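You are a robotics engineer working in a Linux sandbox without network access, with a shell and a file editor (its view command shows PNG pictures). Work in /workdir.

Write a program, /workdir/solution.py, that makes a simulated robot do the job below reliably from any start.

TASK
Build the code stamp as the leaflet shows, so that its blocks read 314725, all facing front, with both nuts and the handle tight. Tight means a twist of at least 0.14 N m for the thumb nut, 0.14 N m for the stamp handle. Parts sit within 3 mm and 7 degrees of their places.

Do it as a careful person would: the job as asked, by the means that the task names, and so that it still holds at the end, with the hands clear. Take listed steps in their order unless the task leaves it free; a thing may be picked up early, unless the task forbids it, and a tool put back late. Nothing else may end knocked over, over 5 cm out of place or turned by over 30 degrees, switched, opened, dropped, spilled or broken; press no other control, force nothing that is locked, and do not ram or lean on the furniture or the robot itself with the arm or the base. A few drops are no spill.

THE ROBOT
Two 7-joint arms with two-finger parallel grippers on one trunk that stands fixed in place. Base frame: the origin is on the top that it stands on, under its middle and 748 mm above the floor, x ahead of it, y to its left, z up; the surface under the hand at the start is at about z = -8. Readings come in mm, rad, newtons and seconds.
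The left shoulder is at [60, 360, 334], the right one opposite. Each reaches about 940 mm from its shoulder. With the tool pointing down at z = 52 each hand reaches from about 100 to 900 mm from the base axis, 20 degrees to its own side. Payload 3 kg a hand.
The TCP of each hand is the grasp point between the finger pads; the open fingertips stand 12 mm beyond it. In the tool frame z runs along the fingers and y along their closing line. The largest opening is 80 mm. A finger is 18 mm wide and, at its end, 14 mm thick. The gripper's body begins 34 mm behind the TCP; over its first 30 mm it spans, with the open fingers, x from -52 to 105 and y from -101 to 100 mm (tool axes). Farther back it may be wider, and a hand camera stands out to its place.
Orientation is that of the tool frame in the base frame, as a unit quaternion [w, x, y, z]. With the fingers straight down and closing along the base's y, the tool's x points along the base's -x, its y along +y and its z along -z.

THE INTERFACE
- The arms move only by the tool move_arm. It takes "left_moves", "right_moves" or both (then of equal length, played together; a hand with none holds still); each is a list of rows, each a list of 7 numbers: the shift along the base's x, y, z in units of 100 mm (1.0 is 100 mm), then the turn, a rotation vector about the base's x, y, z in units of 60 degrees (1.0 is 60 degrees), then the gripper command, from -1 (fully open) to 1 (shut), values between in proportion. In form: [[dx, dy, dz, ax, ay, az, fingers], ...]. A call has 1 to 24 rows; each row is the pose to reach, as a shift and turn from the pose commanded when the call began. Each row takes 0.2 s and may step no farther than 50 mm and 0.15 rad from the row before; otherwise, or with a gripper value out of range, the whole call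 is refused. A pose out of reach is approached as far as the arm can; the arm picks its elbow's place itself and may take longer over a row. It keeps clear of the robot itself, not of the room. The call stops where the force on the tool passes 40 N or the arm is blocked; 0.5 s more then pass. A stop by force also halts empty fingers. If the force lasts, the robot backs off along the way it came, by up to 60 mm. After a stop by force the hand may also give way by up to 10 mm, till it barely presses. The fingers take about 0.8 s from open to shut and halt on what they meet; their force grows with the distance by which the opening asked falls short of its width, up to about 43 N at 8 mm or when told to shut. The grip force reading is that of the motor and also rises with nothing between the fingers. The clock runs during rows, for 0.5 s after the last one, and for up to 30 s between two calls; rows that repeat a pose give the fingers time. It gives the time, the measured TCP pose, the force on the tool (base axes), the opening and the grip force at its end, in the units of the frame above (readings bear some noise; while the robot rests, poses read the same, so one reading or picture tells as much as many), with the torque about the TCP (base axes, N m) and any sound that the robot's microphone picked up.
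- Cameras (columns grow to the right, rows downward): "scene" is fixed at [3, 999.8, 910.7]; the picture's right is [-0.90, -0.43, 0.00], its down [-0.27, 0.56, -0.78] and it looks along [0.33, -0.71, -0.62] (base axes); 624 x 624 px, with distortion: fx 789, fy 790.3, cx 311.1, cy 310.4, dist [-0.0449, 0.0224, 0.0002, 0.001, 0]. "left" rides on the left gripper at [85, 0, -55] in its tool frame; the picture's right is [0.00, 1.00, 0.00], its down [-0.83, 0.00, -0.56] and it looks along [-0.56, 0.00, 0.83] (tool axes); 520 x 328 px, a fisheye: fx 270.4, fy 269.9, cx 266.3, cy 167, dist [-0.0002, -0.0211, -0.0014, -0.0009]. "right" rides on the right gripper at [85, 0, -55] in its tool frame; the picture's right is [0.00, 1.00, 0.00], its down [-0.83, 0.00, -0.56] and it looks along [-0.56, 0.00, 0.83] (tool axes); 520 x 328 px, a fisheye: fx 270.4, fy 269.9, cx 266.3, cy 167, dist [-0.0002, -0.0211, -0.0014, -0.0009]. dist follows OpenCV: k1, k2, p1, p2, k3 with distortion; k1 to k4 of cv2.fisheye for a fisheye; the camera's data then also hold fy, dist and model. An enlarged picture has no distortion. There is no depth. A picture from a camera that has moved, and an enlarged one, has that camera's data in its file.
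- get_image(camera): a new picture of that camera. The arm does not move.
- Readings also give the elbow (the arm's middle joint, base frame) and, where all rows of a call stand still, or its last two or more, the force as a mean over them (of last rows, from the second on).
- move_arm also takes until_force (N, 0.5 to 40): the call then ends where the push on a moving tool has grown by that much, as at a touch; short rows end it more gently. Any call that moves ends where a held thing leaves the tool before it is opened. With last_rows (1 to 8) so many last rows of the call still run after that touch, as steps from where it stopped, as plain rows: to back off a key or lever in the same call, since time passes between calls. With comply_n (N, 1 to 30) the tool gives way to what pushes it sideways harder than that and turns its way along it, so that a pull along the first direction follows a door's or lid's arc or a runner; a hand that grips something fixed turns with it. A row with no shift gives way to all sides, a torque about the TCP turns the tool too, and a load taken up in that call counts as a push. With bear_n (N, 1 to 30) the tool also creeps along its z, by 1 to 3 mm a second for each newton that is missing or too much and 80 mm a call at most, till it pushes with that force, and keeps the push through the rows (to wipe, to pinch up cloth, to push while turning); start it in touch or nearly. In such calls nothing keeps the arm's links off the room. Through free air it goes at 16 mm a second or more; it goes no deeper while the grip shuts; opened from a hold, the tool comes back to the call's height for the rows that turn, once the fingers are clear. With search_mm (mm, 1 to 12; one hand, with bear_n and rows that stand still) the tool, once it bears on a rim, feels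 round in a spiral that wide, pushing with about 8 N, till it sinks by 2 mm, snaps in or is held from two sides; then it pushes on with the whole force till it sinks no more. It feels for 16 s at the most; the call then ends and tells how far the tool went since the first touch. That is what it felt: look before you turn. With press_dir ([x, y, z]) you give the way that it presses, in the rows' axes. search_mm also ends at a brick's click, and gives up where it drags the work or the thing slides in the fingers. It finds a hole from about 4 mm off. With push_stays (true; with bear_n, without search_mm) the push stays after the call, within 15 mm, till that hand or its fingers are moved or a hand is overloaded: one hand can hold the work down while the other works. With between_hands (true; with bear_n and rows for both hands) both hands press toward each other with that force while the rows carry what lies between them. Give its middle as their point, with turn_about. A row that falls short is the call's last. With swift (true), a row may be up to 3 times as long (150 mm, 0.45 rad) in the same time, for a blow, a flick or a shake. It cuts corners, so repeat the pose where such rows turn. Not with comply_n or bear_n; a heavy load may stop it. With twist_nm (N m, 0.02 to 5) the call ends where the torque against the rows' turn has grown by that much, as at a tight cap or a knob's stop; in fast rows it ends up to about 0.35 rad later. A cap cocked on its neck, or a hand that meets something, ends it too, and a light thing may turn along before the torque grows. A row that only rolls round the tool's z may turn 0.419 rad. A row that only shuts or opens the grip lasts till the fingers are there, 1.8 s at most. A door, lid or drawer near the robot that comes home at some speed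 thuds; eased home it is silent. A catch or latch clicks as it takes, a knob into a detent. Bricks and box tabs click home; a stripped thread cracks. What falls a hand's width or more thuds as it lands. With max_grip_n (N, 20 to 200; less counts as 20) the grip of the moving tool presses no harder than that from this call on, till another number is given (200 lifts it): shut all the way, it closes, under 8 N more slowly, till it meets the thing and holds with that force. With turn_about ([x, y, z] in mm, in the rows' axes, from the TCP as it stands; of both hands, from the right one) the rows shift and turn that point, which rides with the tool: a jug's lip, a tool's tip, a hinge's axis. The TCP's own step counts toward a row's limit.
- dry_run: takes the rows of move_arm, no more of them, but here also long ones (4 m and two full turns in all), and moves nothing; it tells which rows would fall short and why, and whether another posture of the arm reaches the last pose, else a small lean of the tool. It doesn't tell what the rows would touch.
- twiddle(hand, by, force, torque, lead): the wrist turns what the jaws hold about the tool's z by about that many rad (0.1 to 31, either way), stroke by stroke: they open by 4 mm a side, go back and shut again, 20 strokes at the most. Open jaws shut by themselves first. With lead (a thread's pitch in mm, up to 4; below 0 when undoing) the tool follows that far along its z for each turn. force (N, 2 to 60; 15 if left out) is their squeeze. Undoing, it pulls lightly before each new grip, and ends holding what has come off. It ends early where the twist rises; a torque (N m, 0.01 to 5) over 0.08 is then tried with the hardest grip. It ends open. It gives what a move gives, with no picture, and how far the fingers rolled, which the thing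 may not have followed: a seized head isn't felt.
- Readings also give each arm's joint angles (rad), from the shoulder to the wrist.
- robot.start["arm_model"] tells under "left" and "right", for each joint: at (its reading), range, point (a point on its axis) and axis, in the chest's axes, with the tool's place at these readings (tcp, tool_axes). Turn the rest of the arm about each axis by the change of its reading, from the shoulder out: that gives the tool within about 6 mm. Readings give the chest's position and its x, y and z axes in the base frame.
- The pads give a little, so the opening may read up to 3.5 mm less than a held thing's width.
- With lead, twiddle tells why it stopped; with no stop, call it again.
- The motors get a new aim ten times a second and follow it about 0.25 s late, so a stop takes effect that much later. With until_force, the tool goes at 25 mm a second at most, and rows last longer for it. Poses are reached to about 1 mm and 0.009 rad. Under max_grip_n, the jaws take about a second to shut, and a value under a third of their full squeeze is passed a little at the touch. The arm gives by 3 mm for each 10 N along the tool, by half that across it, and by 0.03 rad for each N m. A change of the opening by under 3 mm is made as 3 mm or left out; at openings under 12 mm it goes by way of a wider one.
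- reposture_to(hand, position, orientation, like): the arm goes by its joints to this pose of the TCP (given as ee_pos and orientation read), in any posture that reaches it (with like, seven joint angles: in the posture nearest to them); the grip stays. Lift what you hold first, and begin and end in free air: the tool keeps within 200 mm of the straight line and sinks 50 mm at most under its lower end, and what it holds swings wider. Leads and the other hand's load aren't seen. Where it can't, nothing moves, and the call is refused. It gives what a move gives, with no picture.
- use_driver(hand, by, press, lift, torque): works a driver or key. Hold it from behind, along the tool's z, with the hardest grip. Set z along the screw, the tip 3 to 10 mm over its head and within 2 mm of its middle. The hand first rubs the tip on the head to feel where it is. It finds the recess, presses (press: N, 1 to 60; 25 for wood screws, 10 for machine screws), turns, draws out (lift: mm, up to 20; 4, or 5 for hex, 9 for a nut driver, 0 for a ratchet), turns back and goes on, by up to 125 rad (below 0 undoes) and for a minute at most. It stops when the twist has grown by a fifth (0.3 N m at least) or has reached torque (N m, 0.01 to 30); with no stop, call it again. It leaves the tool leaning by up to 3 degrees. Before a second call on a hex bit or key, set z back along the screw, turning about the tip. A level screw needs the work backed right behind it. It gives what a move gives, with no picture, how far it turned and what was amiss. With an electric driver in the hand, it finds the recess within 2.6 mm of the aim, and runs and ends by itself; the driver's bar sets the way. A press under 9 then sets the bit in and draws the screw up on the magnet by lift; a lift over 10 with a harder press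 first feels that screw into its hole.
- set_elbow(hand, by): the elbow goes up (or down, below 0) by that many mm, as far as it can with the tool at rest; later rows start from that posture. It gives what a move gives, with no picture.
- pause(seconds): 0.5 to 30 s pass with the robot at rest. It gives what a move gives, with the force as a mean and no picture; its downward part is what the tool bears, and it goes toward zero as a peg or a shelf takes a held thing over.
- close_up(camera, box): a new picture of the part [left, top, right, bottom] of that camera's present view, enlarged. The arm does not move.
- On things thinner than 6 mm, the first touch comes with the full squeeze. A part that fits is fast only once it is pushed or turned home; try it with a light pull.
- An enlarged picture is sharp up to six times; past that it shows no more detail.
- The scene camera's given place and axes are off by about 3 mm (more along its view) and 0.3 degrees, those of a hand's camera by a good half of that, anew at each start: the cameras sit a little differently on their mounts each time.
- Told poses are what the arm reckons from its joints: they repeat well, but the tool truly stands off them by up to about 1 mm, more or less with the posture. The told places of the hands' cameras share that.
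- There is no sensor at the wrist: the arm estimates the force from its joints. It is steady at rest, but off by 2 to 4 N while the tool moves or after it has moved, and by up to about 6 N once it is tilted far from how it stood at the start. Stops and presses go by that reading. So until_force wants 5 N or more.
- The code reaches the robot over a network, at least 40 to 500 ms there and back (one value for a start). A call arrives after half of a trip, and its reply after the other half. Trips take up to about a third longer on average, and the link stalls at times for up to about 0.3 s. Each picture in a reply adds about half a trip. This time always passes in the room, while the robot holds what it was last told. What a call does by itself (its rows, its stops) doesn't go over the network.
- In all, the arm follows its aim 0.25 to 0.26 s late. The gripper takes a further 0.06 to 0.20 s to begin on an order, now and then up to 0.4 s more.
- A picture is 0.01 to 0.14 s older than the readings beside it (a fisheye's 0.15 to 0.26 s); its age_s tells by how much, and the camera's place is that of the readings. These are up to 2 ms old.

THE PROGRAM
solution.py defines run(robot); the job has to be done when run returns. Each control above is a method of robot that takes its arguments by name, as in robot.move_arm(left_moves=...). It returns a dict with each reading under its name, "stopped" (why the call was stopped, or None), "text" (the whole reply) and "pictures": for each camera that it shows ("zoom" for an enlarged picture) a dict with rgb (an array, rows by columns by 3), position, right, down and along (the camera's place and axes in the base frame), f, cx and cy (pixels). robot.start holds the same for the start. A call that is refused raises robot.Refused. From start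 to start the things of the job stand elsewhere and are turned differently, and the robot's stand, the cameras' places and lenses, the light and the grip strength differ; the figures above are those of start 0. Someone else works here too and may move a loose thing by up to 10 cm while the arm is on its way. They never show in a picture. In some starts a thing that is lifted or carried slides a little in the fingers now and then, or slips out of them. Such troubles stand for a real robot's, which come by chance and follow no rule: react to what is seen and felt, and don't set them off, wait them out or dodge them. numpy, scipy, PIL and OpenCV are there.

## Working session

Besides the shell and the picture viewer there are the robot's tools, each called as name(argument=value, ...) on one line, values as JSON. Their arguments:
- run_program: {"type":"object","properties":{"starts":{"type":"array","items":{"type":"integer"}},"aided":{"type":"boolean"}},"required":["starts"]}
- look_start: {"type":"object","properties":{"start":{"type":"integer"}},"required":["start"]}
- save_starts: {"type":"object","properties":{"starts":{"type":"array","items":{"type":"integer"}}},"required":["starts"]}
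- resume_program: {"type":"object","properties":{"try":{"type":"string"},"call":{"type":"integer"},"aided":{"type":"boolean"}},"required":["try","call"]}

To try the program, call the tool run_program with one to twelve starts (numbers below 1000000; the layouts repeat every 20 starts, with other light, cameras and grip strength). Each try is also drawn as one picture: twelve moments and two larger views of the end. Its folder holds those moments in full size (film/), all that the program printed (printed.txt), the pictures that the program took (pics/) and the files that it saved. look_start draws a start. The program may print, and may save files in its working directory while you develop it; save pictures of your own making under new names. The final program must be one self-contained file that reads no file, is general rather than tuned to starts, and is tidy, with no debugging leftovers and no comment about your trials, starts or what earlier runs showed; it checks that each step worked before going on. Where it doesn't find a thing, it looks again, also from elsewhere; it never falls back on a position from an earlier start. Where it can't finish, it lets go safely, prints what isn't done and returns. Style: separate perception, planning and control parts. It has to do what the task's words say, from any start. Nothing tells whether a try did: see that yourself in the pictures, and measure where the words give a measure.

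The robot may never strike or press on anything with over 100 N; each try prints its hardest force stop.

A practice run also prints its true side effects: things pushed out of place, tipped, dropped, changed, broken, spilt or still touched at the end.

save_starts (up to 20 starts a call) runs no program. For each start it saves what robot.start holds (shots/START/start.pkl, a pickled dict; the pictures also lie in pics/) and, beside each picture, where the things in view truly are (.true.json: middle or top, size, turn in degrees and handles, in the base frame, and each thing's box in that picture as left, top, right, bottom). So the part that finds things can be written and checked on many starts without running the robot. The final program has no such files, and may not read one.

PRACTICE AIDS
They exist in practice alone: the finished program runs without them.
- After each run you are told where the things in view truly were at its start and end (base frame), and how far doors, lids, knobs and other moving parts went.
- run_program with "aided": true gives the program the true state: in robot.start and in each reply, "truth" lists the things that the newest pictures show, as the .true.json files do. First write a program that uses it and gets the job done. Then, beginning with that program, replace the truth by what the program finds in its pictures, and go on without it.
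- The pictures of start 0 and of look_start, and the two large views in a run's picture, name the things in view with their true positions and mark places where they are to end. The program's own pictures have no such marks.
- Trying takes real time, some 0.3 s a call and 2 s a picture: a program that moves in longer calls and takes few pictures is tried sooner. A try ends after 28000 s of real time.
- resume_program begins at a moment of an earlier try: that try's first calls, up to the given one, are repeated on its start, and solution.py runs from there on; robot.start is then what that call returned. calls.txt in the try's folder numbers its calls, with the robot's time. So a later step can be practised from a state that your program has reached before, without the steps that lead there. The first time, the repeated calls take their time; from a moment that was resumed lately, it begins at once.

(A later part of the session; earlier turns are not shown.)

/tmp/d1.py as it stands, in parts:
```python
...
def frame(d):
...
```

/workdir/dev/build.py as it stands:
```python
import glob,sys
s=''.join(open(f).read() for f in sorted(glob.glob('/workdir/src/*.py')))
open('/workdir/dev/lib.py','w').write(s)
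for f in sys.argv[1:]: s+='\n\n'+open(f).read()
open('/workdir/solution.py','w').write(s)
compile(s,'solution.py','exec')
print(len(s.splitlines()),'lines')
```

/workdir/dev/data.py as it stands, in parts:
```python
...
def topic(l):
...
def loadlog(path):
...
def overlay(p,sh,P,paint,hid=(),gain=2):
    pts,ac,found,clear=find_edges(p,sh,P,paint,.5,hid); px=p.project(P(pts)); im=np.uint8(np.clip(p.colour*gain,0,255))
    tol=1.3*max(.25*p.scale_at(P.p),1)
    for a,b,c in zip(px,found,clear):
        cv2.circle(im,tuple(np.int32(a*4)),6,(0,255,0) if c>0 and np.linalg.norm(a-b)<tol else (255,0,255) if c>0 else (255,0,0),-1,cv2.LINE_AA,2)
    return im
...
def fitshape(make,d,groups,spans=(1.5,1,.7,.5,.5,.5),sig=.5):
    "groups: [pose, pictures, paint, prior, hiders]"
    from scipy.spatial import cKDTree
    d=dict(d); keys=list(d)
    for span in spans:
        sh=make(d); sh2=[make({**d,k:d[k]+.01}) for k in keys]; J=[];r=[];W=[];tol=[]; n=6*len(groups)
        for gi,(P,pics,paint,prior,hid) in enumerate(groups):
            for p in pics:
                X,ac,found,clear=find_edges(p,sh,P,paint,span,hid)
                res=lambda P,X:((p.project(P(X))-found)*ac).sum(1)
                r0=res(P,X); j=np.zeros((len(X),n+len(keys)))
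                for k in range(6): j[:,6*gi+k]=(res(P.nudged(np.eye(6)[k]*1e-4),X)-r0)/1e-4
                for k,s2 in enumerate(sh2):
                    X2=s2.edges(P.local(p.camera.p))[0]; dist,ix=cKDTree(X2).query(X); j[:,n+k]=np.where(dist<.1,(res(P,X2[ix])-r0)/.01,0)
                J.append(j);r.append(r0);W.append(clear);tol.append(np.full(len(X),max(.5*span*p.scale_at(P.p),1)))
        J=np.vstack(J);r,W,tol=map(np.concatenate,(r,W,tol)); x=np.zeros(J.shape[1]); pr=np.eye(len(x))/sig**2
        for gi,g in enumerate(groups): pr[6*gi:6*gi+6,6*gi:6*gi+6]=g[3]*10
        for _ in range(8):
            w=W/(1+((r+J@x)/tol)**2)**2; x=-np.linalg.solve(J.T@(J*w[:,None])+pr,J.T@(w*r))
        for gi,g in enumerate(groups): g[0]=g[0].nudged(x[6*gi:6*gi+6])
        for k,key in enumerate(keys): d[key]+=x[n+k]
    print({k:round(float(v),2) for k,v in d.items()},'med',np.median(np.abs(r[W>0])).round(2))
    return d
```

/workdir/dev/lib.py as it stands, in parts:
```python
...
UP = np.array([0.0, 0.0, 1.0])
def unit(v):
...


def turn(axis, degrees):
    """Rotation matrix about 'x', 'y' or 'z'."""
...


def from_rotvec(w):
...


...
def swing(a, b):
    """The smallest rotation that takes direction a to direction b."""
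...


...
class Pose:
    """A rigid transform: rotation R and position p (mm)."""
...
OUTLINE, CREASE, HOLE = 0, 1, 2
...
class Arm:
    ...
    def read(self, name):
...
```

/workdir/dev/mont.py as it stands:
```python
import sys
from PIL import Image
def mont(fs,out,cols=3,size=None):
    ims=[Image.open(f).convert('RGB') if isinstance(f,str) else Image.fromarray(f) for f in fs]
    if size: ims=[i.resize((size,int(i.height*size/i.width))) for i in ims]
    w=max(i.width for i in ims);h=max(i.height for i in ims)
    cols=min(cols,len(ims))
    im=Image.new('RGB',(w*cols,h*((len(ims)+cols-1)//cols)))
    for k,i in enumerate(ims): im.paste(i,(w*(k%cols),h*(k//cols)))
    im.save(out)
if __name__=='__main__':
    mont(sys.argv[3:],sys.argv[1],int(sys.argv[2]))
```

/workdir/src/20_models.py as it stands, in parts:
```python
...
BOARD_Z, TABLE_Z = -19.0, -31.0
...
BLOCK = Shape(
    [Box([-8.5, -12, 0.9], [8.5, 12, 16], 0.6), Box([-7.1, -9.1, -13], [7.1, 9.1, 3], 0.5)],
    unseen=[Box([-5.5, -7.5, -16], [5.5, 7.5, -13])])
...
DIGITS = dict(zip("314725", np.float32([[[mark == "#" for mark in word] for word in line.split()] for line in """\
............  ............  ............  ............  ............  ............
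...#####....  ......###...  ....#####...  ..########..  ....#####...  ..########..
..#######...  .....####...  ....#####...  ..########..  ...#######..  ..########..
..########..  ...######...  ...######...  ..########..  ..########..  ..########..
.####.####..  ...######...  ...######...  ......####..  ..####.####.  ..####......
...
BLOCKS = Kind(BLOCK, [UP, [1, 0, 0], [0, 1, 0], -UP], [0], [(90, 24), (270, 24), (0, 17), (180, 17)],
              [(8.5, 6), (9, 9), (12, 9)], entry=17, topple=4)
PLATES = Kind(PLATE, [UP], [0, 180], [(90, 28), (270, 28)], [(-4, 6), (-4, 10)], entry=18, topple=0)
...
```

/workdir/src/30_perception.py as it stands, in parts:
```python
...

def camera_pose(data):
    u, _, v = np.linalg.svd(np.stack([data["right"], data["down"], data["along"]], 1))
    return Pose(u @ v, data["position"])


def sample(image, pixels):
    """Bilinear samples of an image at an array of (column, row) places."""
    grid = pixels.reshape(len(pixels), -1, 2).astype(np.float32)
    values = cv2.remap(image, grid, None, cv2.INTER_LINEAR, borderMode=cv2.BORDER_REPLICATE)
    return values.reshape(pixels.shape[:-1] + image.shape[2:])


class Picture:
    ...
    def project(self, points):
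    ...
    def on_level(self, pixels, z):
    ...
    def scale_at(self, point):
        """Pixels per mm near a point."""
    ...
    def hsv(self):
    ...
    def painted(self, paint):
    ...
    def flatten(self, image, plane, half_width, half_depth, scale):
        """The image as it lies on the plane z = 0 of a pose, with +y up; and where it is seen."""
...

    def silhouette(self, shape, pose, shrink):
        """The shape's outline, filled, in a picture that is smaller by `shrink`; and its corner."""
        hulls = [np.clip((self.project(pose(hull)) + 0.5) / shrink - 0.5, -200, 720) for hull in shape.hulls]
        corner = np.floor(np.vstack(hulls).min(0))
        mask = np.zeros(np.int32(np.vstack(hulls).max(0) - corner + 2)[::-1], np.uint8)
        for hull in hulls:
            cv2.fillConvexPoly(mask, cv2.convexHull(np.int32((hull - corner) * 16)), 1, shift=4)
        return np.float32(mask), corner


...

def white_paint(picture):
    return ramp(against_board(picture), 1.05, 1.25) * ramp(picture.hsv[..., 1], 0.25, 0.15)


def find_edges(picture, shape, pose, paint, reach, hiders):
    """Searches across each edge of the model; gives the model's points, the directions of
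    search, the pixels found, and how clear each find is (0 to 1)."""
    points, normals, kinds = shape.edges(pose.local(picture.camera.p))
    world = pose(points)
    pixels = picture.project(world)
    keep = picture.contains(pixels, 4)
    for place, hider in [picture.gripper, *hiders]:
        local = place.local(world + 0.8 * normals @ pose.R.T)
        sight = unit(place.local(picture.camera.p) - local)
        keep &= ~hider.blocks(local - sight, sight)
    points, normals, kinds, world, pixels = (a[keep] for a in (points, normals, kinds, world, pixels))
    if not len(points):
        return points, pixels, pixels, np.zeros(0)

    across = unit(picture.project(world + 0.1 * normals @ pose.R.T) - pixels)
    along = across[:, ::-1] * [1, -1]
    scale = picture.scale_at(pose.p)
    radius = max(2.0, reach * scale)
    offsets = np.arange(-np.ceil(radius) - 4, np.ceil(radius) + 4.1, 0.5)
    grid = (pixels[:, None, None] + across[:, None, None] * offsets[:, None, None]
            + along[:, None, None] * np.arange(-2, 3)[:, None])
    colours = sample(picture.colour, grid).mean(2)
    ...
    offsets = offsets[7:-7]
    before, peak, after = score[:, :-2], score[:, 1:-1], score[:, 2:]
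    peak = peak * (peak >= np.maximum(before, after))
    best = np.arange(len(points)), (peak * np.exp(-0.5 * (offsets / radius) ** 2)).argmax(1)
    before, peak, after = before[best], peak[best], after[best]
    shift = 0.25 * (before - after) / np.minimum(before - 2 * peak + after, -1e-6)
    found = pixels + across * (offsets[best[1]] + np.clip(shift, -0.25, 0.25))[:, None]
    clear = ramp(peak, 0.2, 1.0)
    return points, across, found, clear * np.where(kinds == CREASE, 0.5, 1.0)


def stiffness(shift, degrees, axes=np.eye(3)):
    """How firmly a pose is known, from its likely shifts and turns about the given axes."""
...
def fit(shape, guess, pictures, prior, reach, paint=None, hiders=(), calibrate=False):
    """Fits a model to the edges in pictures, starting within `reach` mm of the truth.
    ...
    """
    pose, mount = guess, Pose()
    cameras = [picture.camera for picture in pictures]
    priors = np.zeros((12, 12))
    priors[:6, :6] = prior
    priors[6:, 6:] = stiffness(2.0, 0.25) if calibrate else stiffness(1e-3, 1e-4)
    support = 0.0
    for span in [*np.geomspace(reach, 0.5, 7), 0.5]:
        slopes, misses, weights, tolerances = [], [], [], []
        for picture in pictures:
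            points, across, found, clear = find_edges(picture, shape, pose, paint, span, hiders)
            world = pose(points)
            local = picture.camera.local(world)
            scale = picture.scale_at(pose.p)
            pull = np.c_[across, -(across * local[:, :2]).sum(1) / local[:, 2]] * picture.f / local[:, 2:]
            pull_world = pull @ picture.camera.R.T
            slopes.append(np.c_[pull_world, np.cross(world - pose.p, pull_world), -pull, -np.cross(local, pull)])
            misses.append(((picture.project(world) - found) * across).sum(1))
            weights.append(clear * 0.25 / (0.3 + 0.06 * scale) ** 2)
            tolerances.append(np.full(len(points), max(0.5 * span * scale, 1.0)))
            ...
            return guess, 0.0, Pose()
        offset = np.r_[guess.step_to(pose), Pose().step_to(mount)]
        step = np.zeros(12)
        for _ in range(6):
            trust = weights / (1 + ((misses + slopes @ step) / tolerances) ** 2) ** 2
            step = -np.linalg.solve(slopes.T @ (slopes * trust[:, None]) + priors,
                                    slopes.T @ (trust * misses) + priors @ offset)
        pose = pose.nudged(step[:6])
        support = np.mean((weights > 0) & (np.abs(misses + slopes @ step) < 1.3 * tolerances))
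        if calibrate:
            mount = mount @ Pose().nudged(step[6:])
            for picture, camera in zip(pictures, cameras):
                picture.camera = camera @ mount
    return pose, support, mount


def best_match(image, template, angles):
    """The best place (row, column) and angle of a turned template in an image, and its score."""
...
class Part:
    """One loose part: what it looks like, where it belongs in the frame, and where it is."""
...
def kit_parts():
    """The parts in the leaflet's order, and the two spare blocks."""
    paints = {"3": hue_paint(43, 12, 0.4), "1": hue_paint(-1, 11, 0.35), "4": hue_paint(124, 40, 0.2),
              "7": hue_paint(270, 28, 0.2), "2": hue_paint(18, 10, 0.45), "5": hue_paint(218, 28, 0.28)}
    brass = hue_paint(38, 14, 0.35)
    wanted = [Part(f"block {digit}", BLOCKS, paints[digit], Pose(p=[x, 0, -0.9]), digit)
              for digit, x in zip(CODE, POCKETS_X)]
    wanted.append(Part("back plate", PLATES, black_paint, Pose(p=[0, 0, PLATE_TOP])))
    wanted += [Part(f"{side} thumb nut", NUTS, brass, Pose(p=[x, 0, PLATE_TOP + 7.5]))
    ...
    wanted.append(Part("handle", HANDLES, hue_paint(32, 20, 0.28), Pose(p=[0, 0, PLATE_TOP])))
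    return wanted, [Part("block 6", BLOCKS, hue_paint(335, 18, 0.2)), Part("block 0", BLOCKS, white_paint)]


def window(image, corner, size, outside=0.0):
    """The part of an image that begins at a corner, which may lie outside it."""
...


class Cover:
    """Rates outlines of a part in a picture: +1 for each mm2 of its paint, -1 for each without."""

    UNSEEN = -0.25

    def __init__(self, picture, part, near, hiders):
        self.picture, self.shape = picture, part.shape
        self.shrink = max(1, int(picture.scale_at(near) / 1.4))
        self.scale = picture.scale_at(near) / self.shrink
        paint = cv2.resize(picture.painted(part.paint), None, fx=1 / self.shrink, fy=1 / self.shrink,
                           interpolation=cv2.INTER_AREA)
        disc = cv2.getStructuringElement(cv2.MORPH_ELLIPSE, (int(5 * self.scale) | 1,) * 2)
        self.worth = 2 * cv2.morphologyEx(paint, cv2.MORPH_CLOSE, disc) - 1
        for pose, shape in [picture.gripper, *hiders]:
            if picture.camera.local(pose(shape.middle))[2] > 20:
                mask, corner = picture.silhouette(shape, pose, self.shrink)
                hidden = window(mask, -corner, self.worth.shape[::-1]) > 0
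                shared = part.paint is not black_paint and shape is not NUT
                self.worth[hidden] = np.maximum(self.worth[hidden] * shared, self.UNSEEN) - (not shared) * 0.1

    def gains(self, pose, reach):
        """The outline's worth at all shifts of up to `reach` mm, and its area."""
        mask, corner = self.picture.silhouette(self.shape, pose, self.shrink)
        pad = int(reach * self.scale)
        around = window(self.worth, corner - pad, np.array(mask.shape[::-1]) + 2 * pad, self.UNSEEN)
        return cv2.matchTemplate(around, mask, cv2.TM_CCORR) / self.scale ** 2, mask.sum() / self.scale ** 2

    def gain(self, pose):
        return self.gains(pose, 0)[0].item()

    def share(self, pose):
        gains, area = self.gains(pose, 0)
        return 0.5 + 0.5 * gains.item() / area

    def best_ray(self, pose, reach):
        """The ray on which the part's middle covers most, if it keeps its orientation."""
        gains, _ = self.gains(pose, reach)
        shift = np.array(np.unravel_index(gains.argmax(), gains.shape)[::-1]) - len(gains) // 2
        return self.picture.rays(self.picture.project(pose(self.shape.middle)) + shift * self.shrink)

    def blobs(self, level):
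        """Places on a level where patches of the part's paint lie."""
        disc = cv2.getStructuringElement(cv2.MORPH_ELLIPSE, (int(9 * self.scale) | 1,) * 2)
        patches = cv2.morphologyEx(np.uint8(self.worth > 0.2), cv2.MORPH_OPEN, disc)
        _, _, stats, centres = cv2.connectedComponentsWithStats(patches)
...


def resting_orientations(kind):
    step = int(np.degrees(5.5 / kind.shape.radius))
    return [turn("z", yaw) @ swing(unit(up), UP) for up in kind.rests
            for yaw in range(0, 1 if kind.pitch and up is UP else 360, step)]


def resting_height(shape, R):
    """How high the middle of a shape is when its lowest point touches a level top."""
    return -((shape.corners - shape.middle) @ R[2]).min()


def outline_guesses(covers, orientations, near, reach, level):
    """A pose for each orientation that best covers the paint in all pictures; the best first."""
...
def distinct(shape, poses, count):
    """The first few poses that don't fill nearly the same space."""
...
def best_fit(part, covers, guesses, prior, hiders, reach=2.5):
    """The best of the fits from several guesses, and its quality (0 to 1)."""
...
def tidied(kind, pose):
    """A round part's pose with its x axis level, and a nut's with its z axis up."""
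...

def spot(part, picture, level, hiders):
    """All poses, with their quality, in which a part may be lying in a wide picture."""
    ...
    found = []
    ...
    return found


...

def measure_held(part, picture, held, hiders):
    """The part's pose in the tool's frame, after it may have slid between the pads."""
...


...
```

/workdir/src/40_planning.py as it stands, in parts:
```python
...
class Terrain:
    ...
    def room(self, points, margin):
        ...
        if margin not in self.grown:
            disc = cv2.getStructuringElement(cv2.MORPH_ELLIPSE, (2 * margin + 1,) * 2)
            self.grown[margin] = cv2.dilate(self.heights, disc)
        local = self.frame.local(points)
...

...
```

View /tmp/m.png

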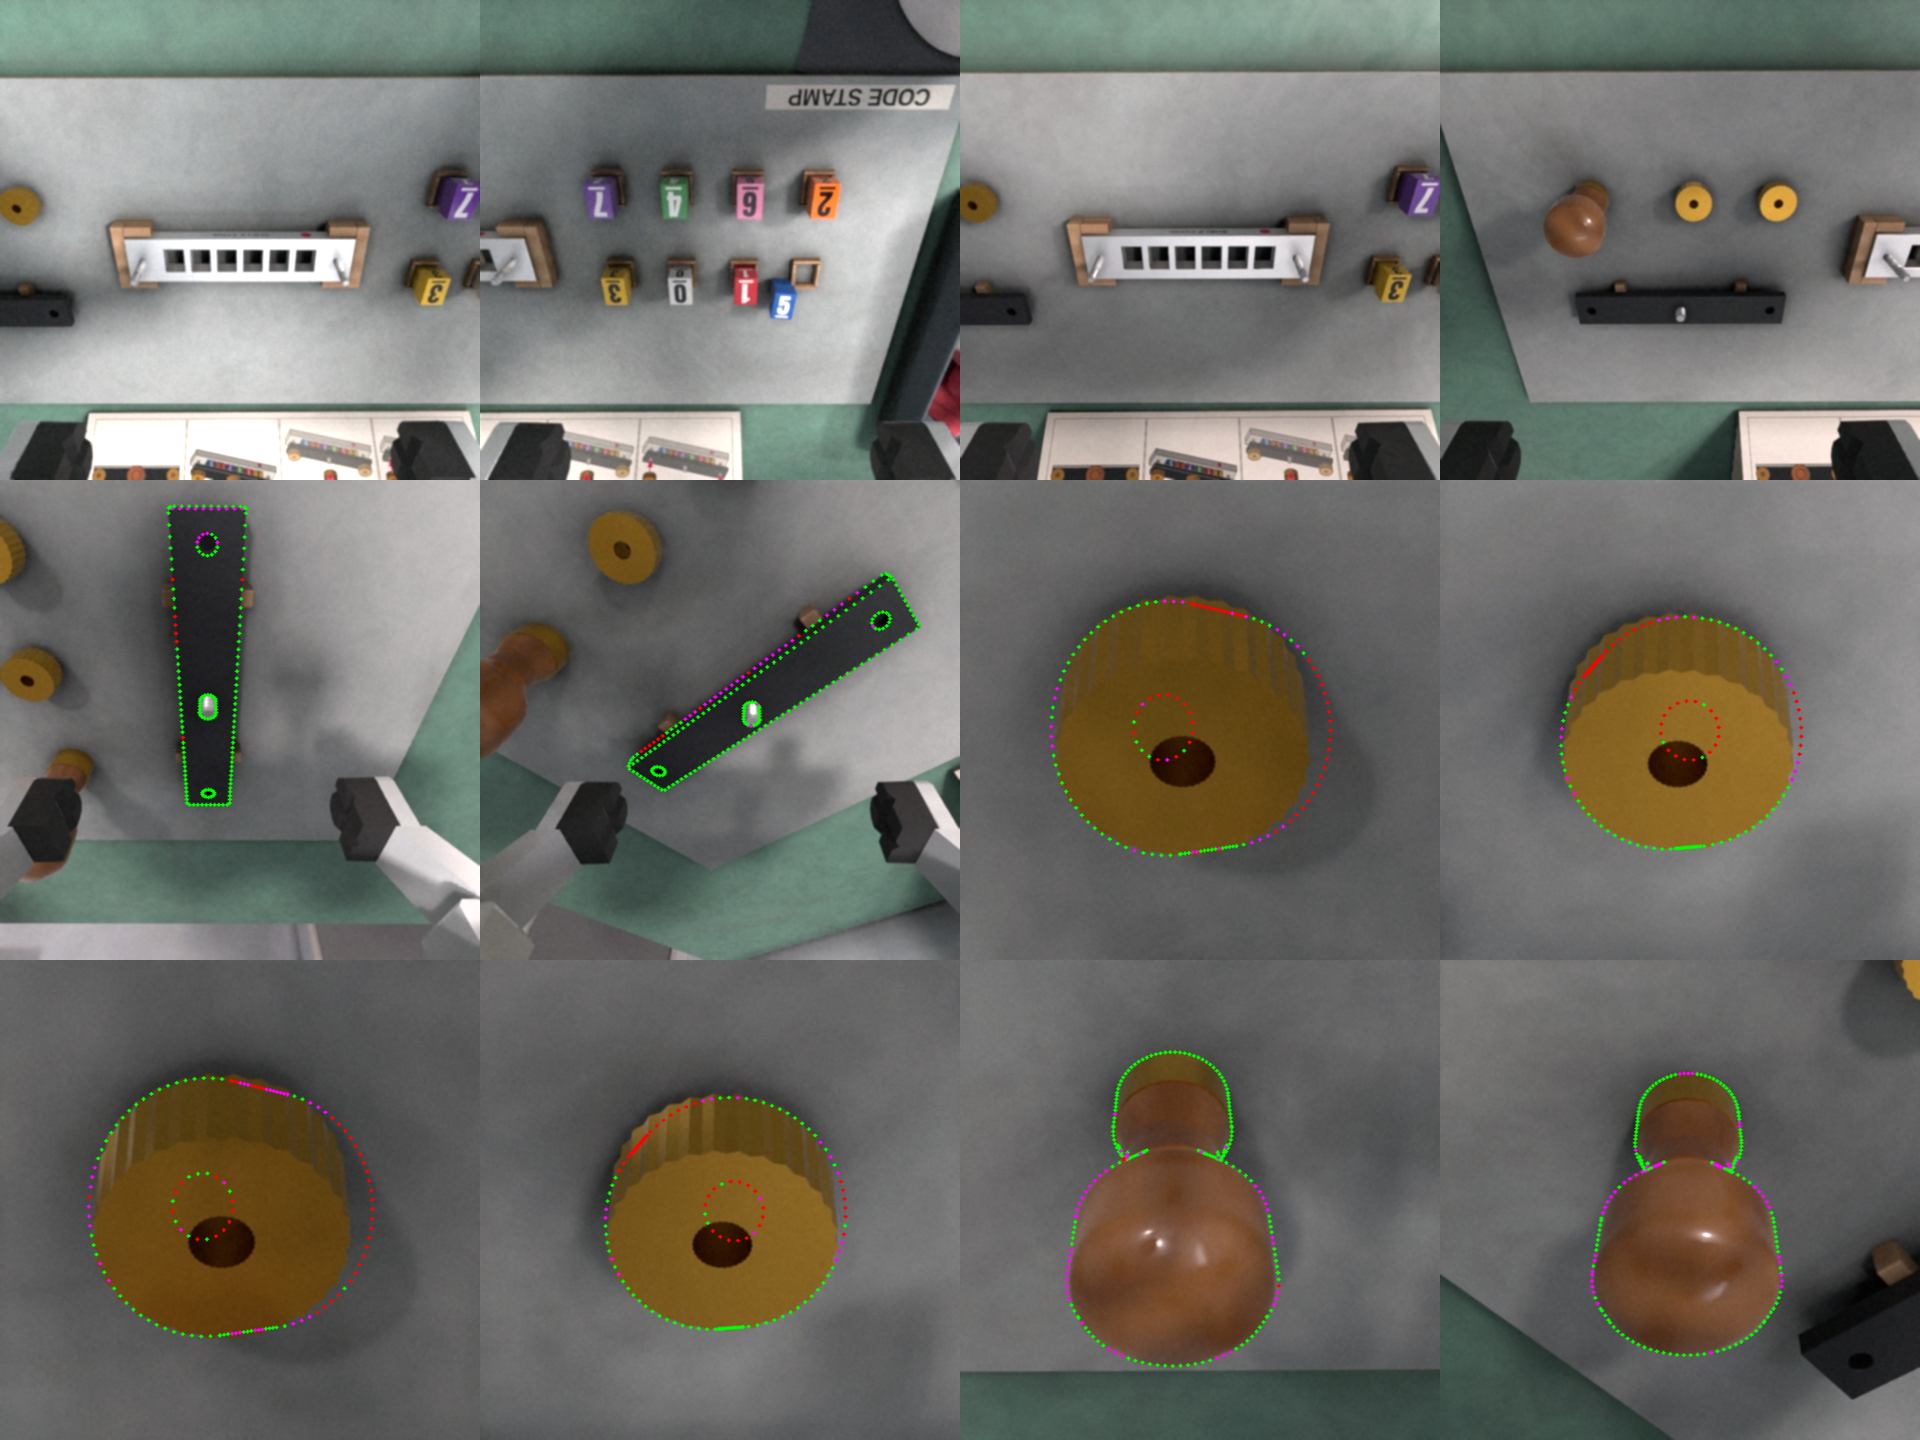

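```bash
cd /workdir && python3 - <<'E'
s=open('src/30_perception.py').read()
# silhouettes of hull lists
s=s.replace('''    def silhouette(self, shape, pose, shrink):
        """The shape's outline, filled, in a picture that is smaller by `shrink`; and its corner."""
        hulls = [np.clip((self.project(pose(hull)) + 0.5) / shrink - 0.5, -200, 720) for hull in shape.hulls]''','''    def silhouette(self, solid, pose, shrink):
        """A solid's outline, filled, in a picture that is smaller by `shrink`; and its corner."""
        hulls = [np.clip((self.project(pose(hull)) + 0.5) / shrink - 0.5, -200, 720) for hull in solid.hulls]''')
a=s.index("class Cover:"); b=s.index("    def best_ray(")
s=s[:a]+'''class Cover:
    """Rates outlines of a part in a picture: +1 for each mm2 of its paint, -1 for each without."""

    UNSEEN = -0.25

    def __init__(self, picture, part, near, hiders):
        self.picture, self.shape = picture, part.shape
        self.shrink = max(1, int(picture.scale_at(near) / 1.4))
        self.scale = picture.scale_at(near) / self.shrink
        paint = cv2.resize(picture.painted(part.paint), None, fx=1 / self.shrink, fy=1 / self.shrink,
                           interpolation=cv2.INTER_AREA)
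        self.seen = np.ones_like(paint)
        for pose, shape in [picture.gripper, *hiders]:
            for solid in shape.solids:
                if picture.camera.local(pose(solid.hulls[0]))[:, 2].min() > 10:
                    mask, corner = picture.silhouette(solid, pose, self.shrink)
                    behind = window(mask, -corner, paint.shape[::-1]) > 0
                    same_paint = paint[behind].sum() > 0.6 * behind.sum()
                    self.seen[behind & (same_paint | (paint < 0.5))] = 0
        self.paint = cv2.morphologyEx(paint * self.seen, cv2.MORPH_CLOSE, disc(2.5 * self.scale))
        self.seen = np.maximum(self.seen, self.paint)
        self.worth = 2 * self.paint - self.seen + self.UNSEEN * (1 - self.seen)

    def gains(self, pose, reach):
        """The outline's worth at all shifts of up to `reach` mm."""
        mask, corner = self.picture.silhouette(self.shape, pose, self.shrink)
        pad = int(reach * self.scale)
        around = window(self.worth, corner - pad, np.array(mask.shape[::-1]) + 2 * pad, self.UNSEEN)
        return cv2.matchTemplate(around, mask, cv2.TM_CCORR) / self.scale ** 2

    def gain(self, pose):
        return self.gains(pose, 0).item()

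    def share(self, pose):
        """How much of the outline, as far as it is in sight, is painted."""
        mask, corner = self.picture.silhouette(self.shape, pose, self.shrink)
        paint, seen = ((window(image, corner, mask.shape[::-1]) * mask).sum() for image in (self.paint, self.seen))
        return float(paint / max(seen, 0.4 * mask.sum(), 1))

'''+s[b:]
s=s.replace("        gains, _ = self.gains(pose, reach)\n","        gains = self.gains(pose, reach)\n")
s=s.replace('''        disc = cv2.getStructuringElement(cv2.MORPH_ELLIPSE, (int(9 * self.scale) | 1,) * 2)
        patches = cv2.morphologyEx(np.uint8(self.worth > 0.2), cv2.MORPH_OPEN, disc)''','''        patches = cv2.morphologyEx(np.uint8(self.paint > 0.6), cv2.MORPH_OPEN, disc(4 * self.scale))''')
s=s.replace('''def sample(image''','''def disc(radius):
    return cv2.getStructuringElement(cv2.MORPH_ELLIPSE, (2 * int(radius) + 1,) * 2)


def window(image, corner, size, outside=0.0):
    """The part of an image that begins at a corner, which may lie outside it."""
    shift = np.float32([[1, 0, -corner[0]], [0, 1, -corner[1]]])
    return cv2.warpAffine(image, shift, tuple(map(int, size)), borderValue=outside)


def sample(image''',1)
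a=s.rindex("def window("); b=s.index("class Cover:")
s=s[:a]+s[b:]
a=s.index("def white_paint"); b=s.index("def find_edges")
s=s[:a]+s[b:]
s=s.replace('Part("block 0", BLOCKS, white_paint)','Part("block 0", BLOCKS, None)')
a=s.index("def resting_orientations"); b=s.index("def resting_height")
s=s[:a]+'''def resting_orientations(kind):
    """For each face that a part can rest on, its orientations all round."""
    step = int(np.degrees(5.5 / kind.shape.radius))
    return [[turn("z", yaw) @ swing(unit(up), UP) for yaw in range(0, 1 if kind.pitch and k == 0 else 360, step)]
            for k, up in enumerate(kind.rests)]


'''+s[b:]
a=s.index("def spot("); b=s.index("def measure_held")
s=s[:a]+'''def spot(part, picture, frame, hiders):
    """All poses, with their quality, in which a part may be lying in a wide picture."""
    level = frame([0, 0, BOARD_Z])[2]
    if part.paint is None:
        return spot_by_print(picture, level, hiders)
    cover = Cover(picture, part, picture.on_level(picture.size / 2, level), hiders)
    found = []
    for near in cover.blobs(level + 14):
        if np.any(np.abs(frame.local(near)[:2] - [0, 0]) > [410, 205]):
            continue
        guesses = [outline_guesses([cover], orientations, near, 0.6 * part.shape.radius,
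                                   level + 10 * (part.kind is PLATES))[0]
                   for orientations in resting_orientations(part.kind)]
        guesses = [guess for guess in guesses if cover.share(guess) > 0.6]
        if guesses:
            found.append(best_fit(part, [cover], guesses, stiffness((4, 4, 1), (2, 2, 10)), hiders))
    return [(tidied(part.kind, pose), quality) for pose, quality in found]


def spot_by_print(picture, level, hiders):
    """The white block, which has no colour to go by: the black 0 on its top."""
    centre, half = picture.on_level(picture.size / 2, level + 32), 160
    image, seen = picture.flatten(np.log(picture.grey + 5), Pose(p=centre), half, half, 1)
    image[~seen | (picture.flatten(picture.hsv[..., 1], Pose(p=centre), half, half, 1)[0] > 0.25)] = np.median(image)
    image += np.random.default_rng(0).normal(0, 0.05, image.shape).astype(np.float32)
    template = cv2.GaussianBlur(np.pad(1 - DIGITS["0"], ((1, 1), (2, 2)), constant_values=1), (0, 0), 0.6)
    score, (row, column), yaw = best_match(image, template, range(0, 360, 12))
    return [(Pose(turn("z", yaw), centre + [column + 0.5 - half, half - row - 0.5, -16]), score - 0.25)]


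def measure(part, pictures, near, level, hiders):
    """The pose of a part in close pictures from several sides, however it lies; and its quality."""
    covers = [Cover(picture, part, near, hiders) for picture in pictures]
    guesses = [outline_guesses(covers, orientations, near, 22, level)[0]
               for orientations in resting_orientations(part.kind)]
    pose, quality = best_fit(part, covers, guesses, stiffness(3, 8), hiders)
    if quality < CONVINCING:
        rng = np.random.default_rng(0)
        guesses, near = [pose, *guesses], pose(part.shape.middle)
        for spread in (0.5, 0.25, 0.12, 0.05):
            tried = [from_rotvec(rng.normal(0, spread, 3) * (k > 0)) @ guess.R
                     for guess in distinct(part.shape, guesses, 5) for k in range(40)]
            guesses = outline_guesses(covers, tried, near, 12, level)
            near = guesses[0](part.shape.middle)
        other = best_fit(part, covers, distinct(part.shape, guesses, 4), stiffness(3, 10), hiders)
        if other[1] > quality + 0.04:
            pose, quality = other
    pose = tidied(part.kind, pose)
    if pose.tilt < 2.5:
        levelled = Pose(swing(pose.R[:, 2], UP) @ pose.R, pose.p)
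        pose = fit(part.shape, levelled, pictures, stiffness(2, (0.02, 0.02, 3)), 1.0, part.paint, hiders)[0]
    return tidied(part.kind, pose), quality


'''+s[b:]
s=s.replace('''def camera_pose(data):''','''# The quality of a fit (0 to 1) that needs no second thought, and the least that is believed.
CONVINCING, PLAUSIBLE = 0.62, 0.42


def camera_pose(data):''')
s=s.replace("np.abs(frame.local(near)[:2] - [0, 0])","np.abs(frame.local(near)[:2])")
# support relative to all edges
s=s.replace('''    if not len(points):
        return points, pixels, pixels, np.zeros(0)
''','''    if not len(points):
        return points, pixels, pixels, np.zeros(0), len(keep)
''').replace("np.where(kinds == CREASE, 0.5, 1.0)\n","np.where(kinds == CREASE, 0.5, 1.0), len(keep)\n")
s=s.replace("search, the pixels found, and how clear each find is (0 to 1).\"\"\"","search, the pixels found, how clear each find is (0 to 1), and how many there would be\n    with nothing in the way.\"\"\"")
s=s.replace("        slopes, misses, weights, tolerances = [], [], [], []\n","        slopes, misses, weights, tolerances, total = [], [], [], [], 0\n")
s=s.replace("points, across, found, clear = find_edges(picture, shape, pose, paint, span, hiders)\n","points, across, found, clear, count = find_edges(picture, shape, pose, paint, span, hiders)\n            total += count\n")
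s=s.replace("        support = np.mean((weights > 0) & (np.abs(misses + slopes @ step) < 1.3 * tolerances))\n","        hits = (weights > 0) & (np.abs(misses + slopes @ step) < 1.3 * tolerances)\n        support = float(hits.sum() / max(len(hits), 0.4 * total))\n")
s=s.replace('''    for place, hider in [picture.gripper, *hiders]:
        local = place.local(world + 0.8 * normals @ pose.R.T)
''','''    for place, hider in [picture.gripper, *hiders]:
        if np.linalg.norm(place(hider.middle) - pose(shape.middle)) > hider.radius + shape.radius + 70:
            continue
        local = place.local(world + 0.8 * normals @ pose.R.T)
''')
open('src/30_perception.py','w').write(s)
s=open('src/40_planning.py').read()
s=s.replace('''            disc = cv2.getStructuringElement(cv2.MORPH_ELLIPSE, (2 * margin + 1,) * 2)
            self.grown[margin] = cv2.dilate(self.heights, disc)''','''            self.grown[margin] = cv2.dilate(self.heights, disc(margin))''')
open('src/40_planning.py','w').write(s)
s=open('dev/data.py').read()
s=s.replace("pts,ac,found,clear=find_edges","pts,ac,found,clear,_=find_edges").replace("X,ac,found,clear=find_edges","X,ac,found,clear,_=find_edges")
open('dev/data.py','w').write(s)
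E
python3 dev/build.py; python3 - <<'E'
import sys; sys.path.insert(0,'/workdir/dev')
from data import *
log,tr,F=loadlog('/workdir/runs/009_start5/log.pkl')
p=topic(log[6]); P,s,_=fit(BLOCK,F@Pose(p=[-200.7,18.6,-5]),[p],stiffness((2,2,.1),.1),1.5)
t=p.flatten(p.grey,P@Pose(p=[0,0,16]),6,11,4)[0]; t=cv2.resize(t,(12,22),interpolation=cv2.INTER_AREA)
for r in t: print(''.join('#' if v<(t.min()+t.max())/2 else '.' for v in r))
E
```

```text
1141 lines
............
....####....
...######...
..########..
..########..
..###..###..
..###..###..
..###..###..
..###..###..
..###..###..
..###..###..
..###..###..
..###..###..
..###..###..
..########..
..########..
...######...
....####....
............
.....####...
..########..
............
```

```bash
cd /workdir && wc -l src/*.py dev/*.py
```

```text
    20 src/00_header.py
   260 src/10_geometry.py
   130 src/20_models.py
   488 src/30_perception.py
   139 src/40_planning.py
   104 src/50_control.py
    40 dev/base.py
     7 dev/build.py
    38 dev/collect.py
    40 dev/data.py
    63 dev/dims.py
    31 dev/geo.py
     5 dev/hdr.py
  1141 dev/lib.py
    95 dev/mech.py
    12 dev/mont.py
    22 dev/reach.py
     8 dev/resume.py
    15 dev/side.py
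    23 dev/t_measure.py
  2681 total
```

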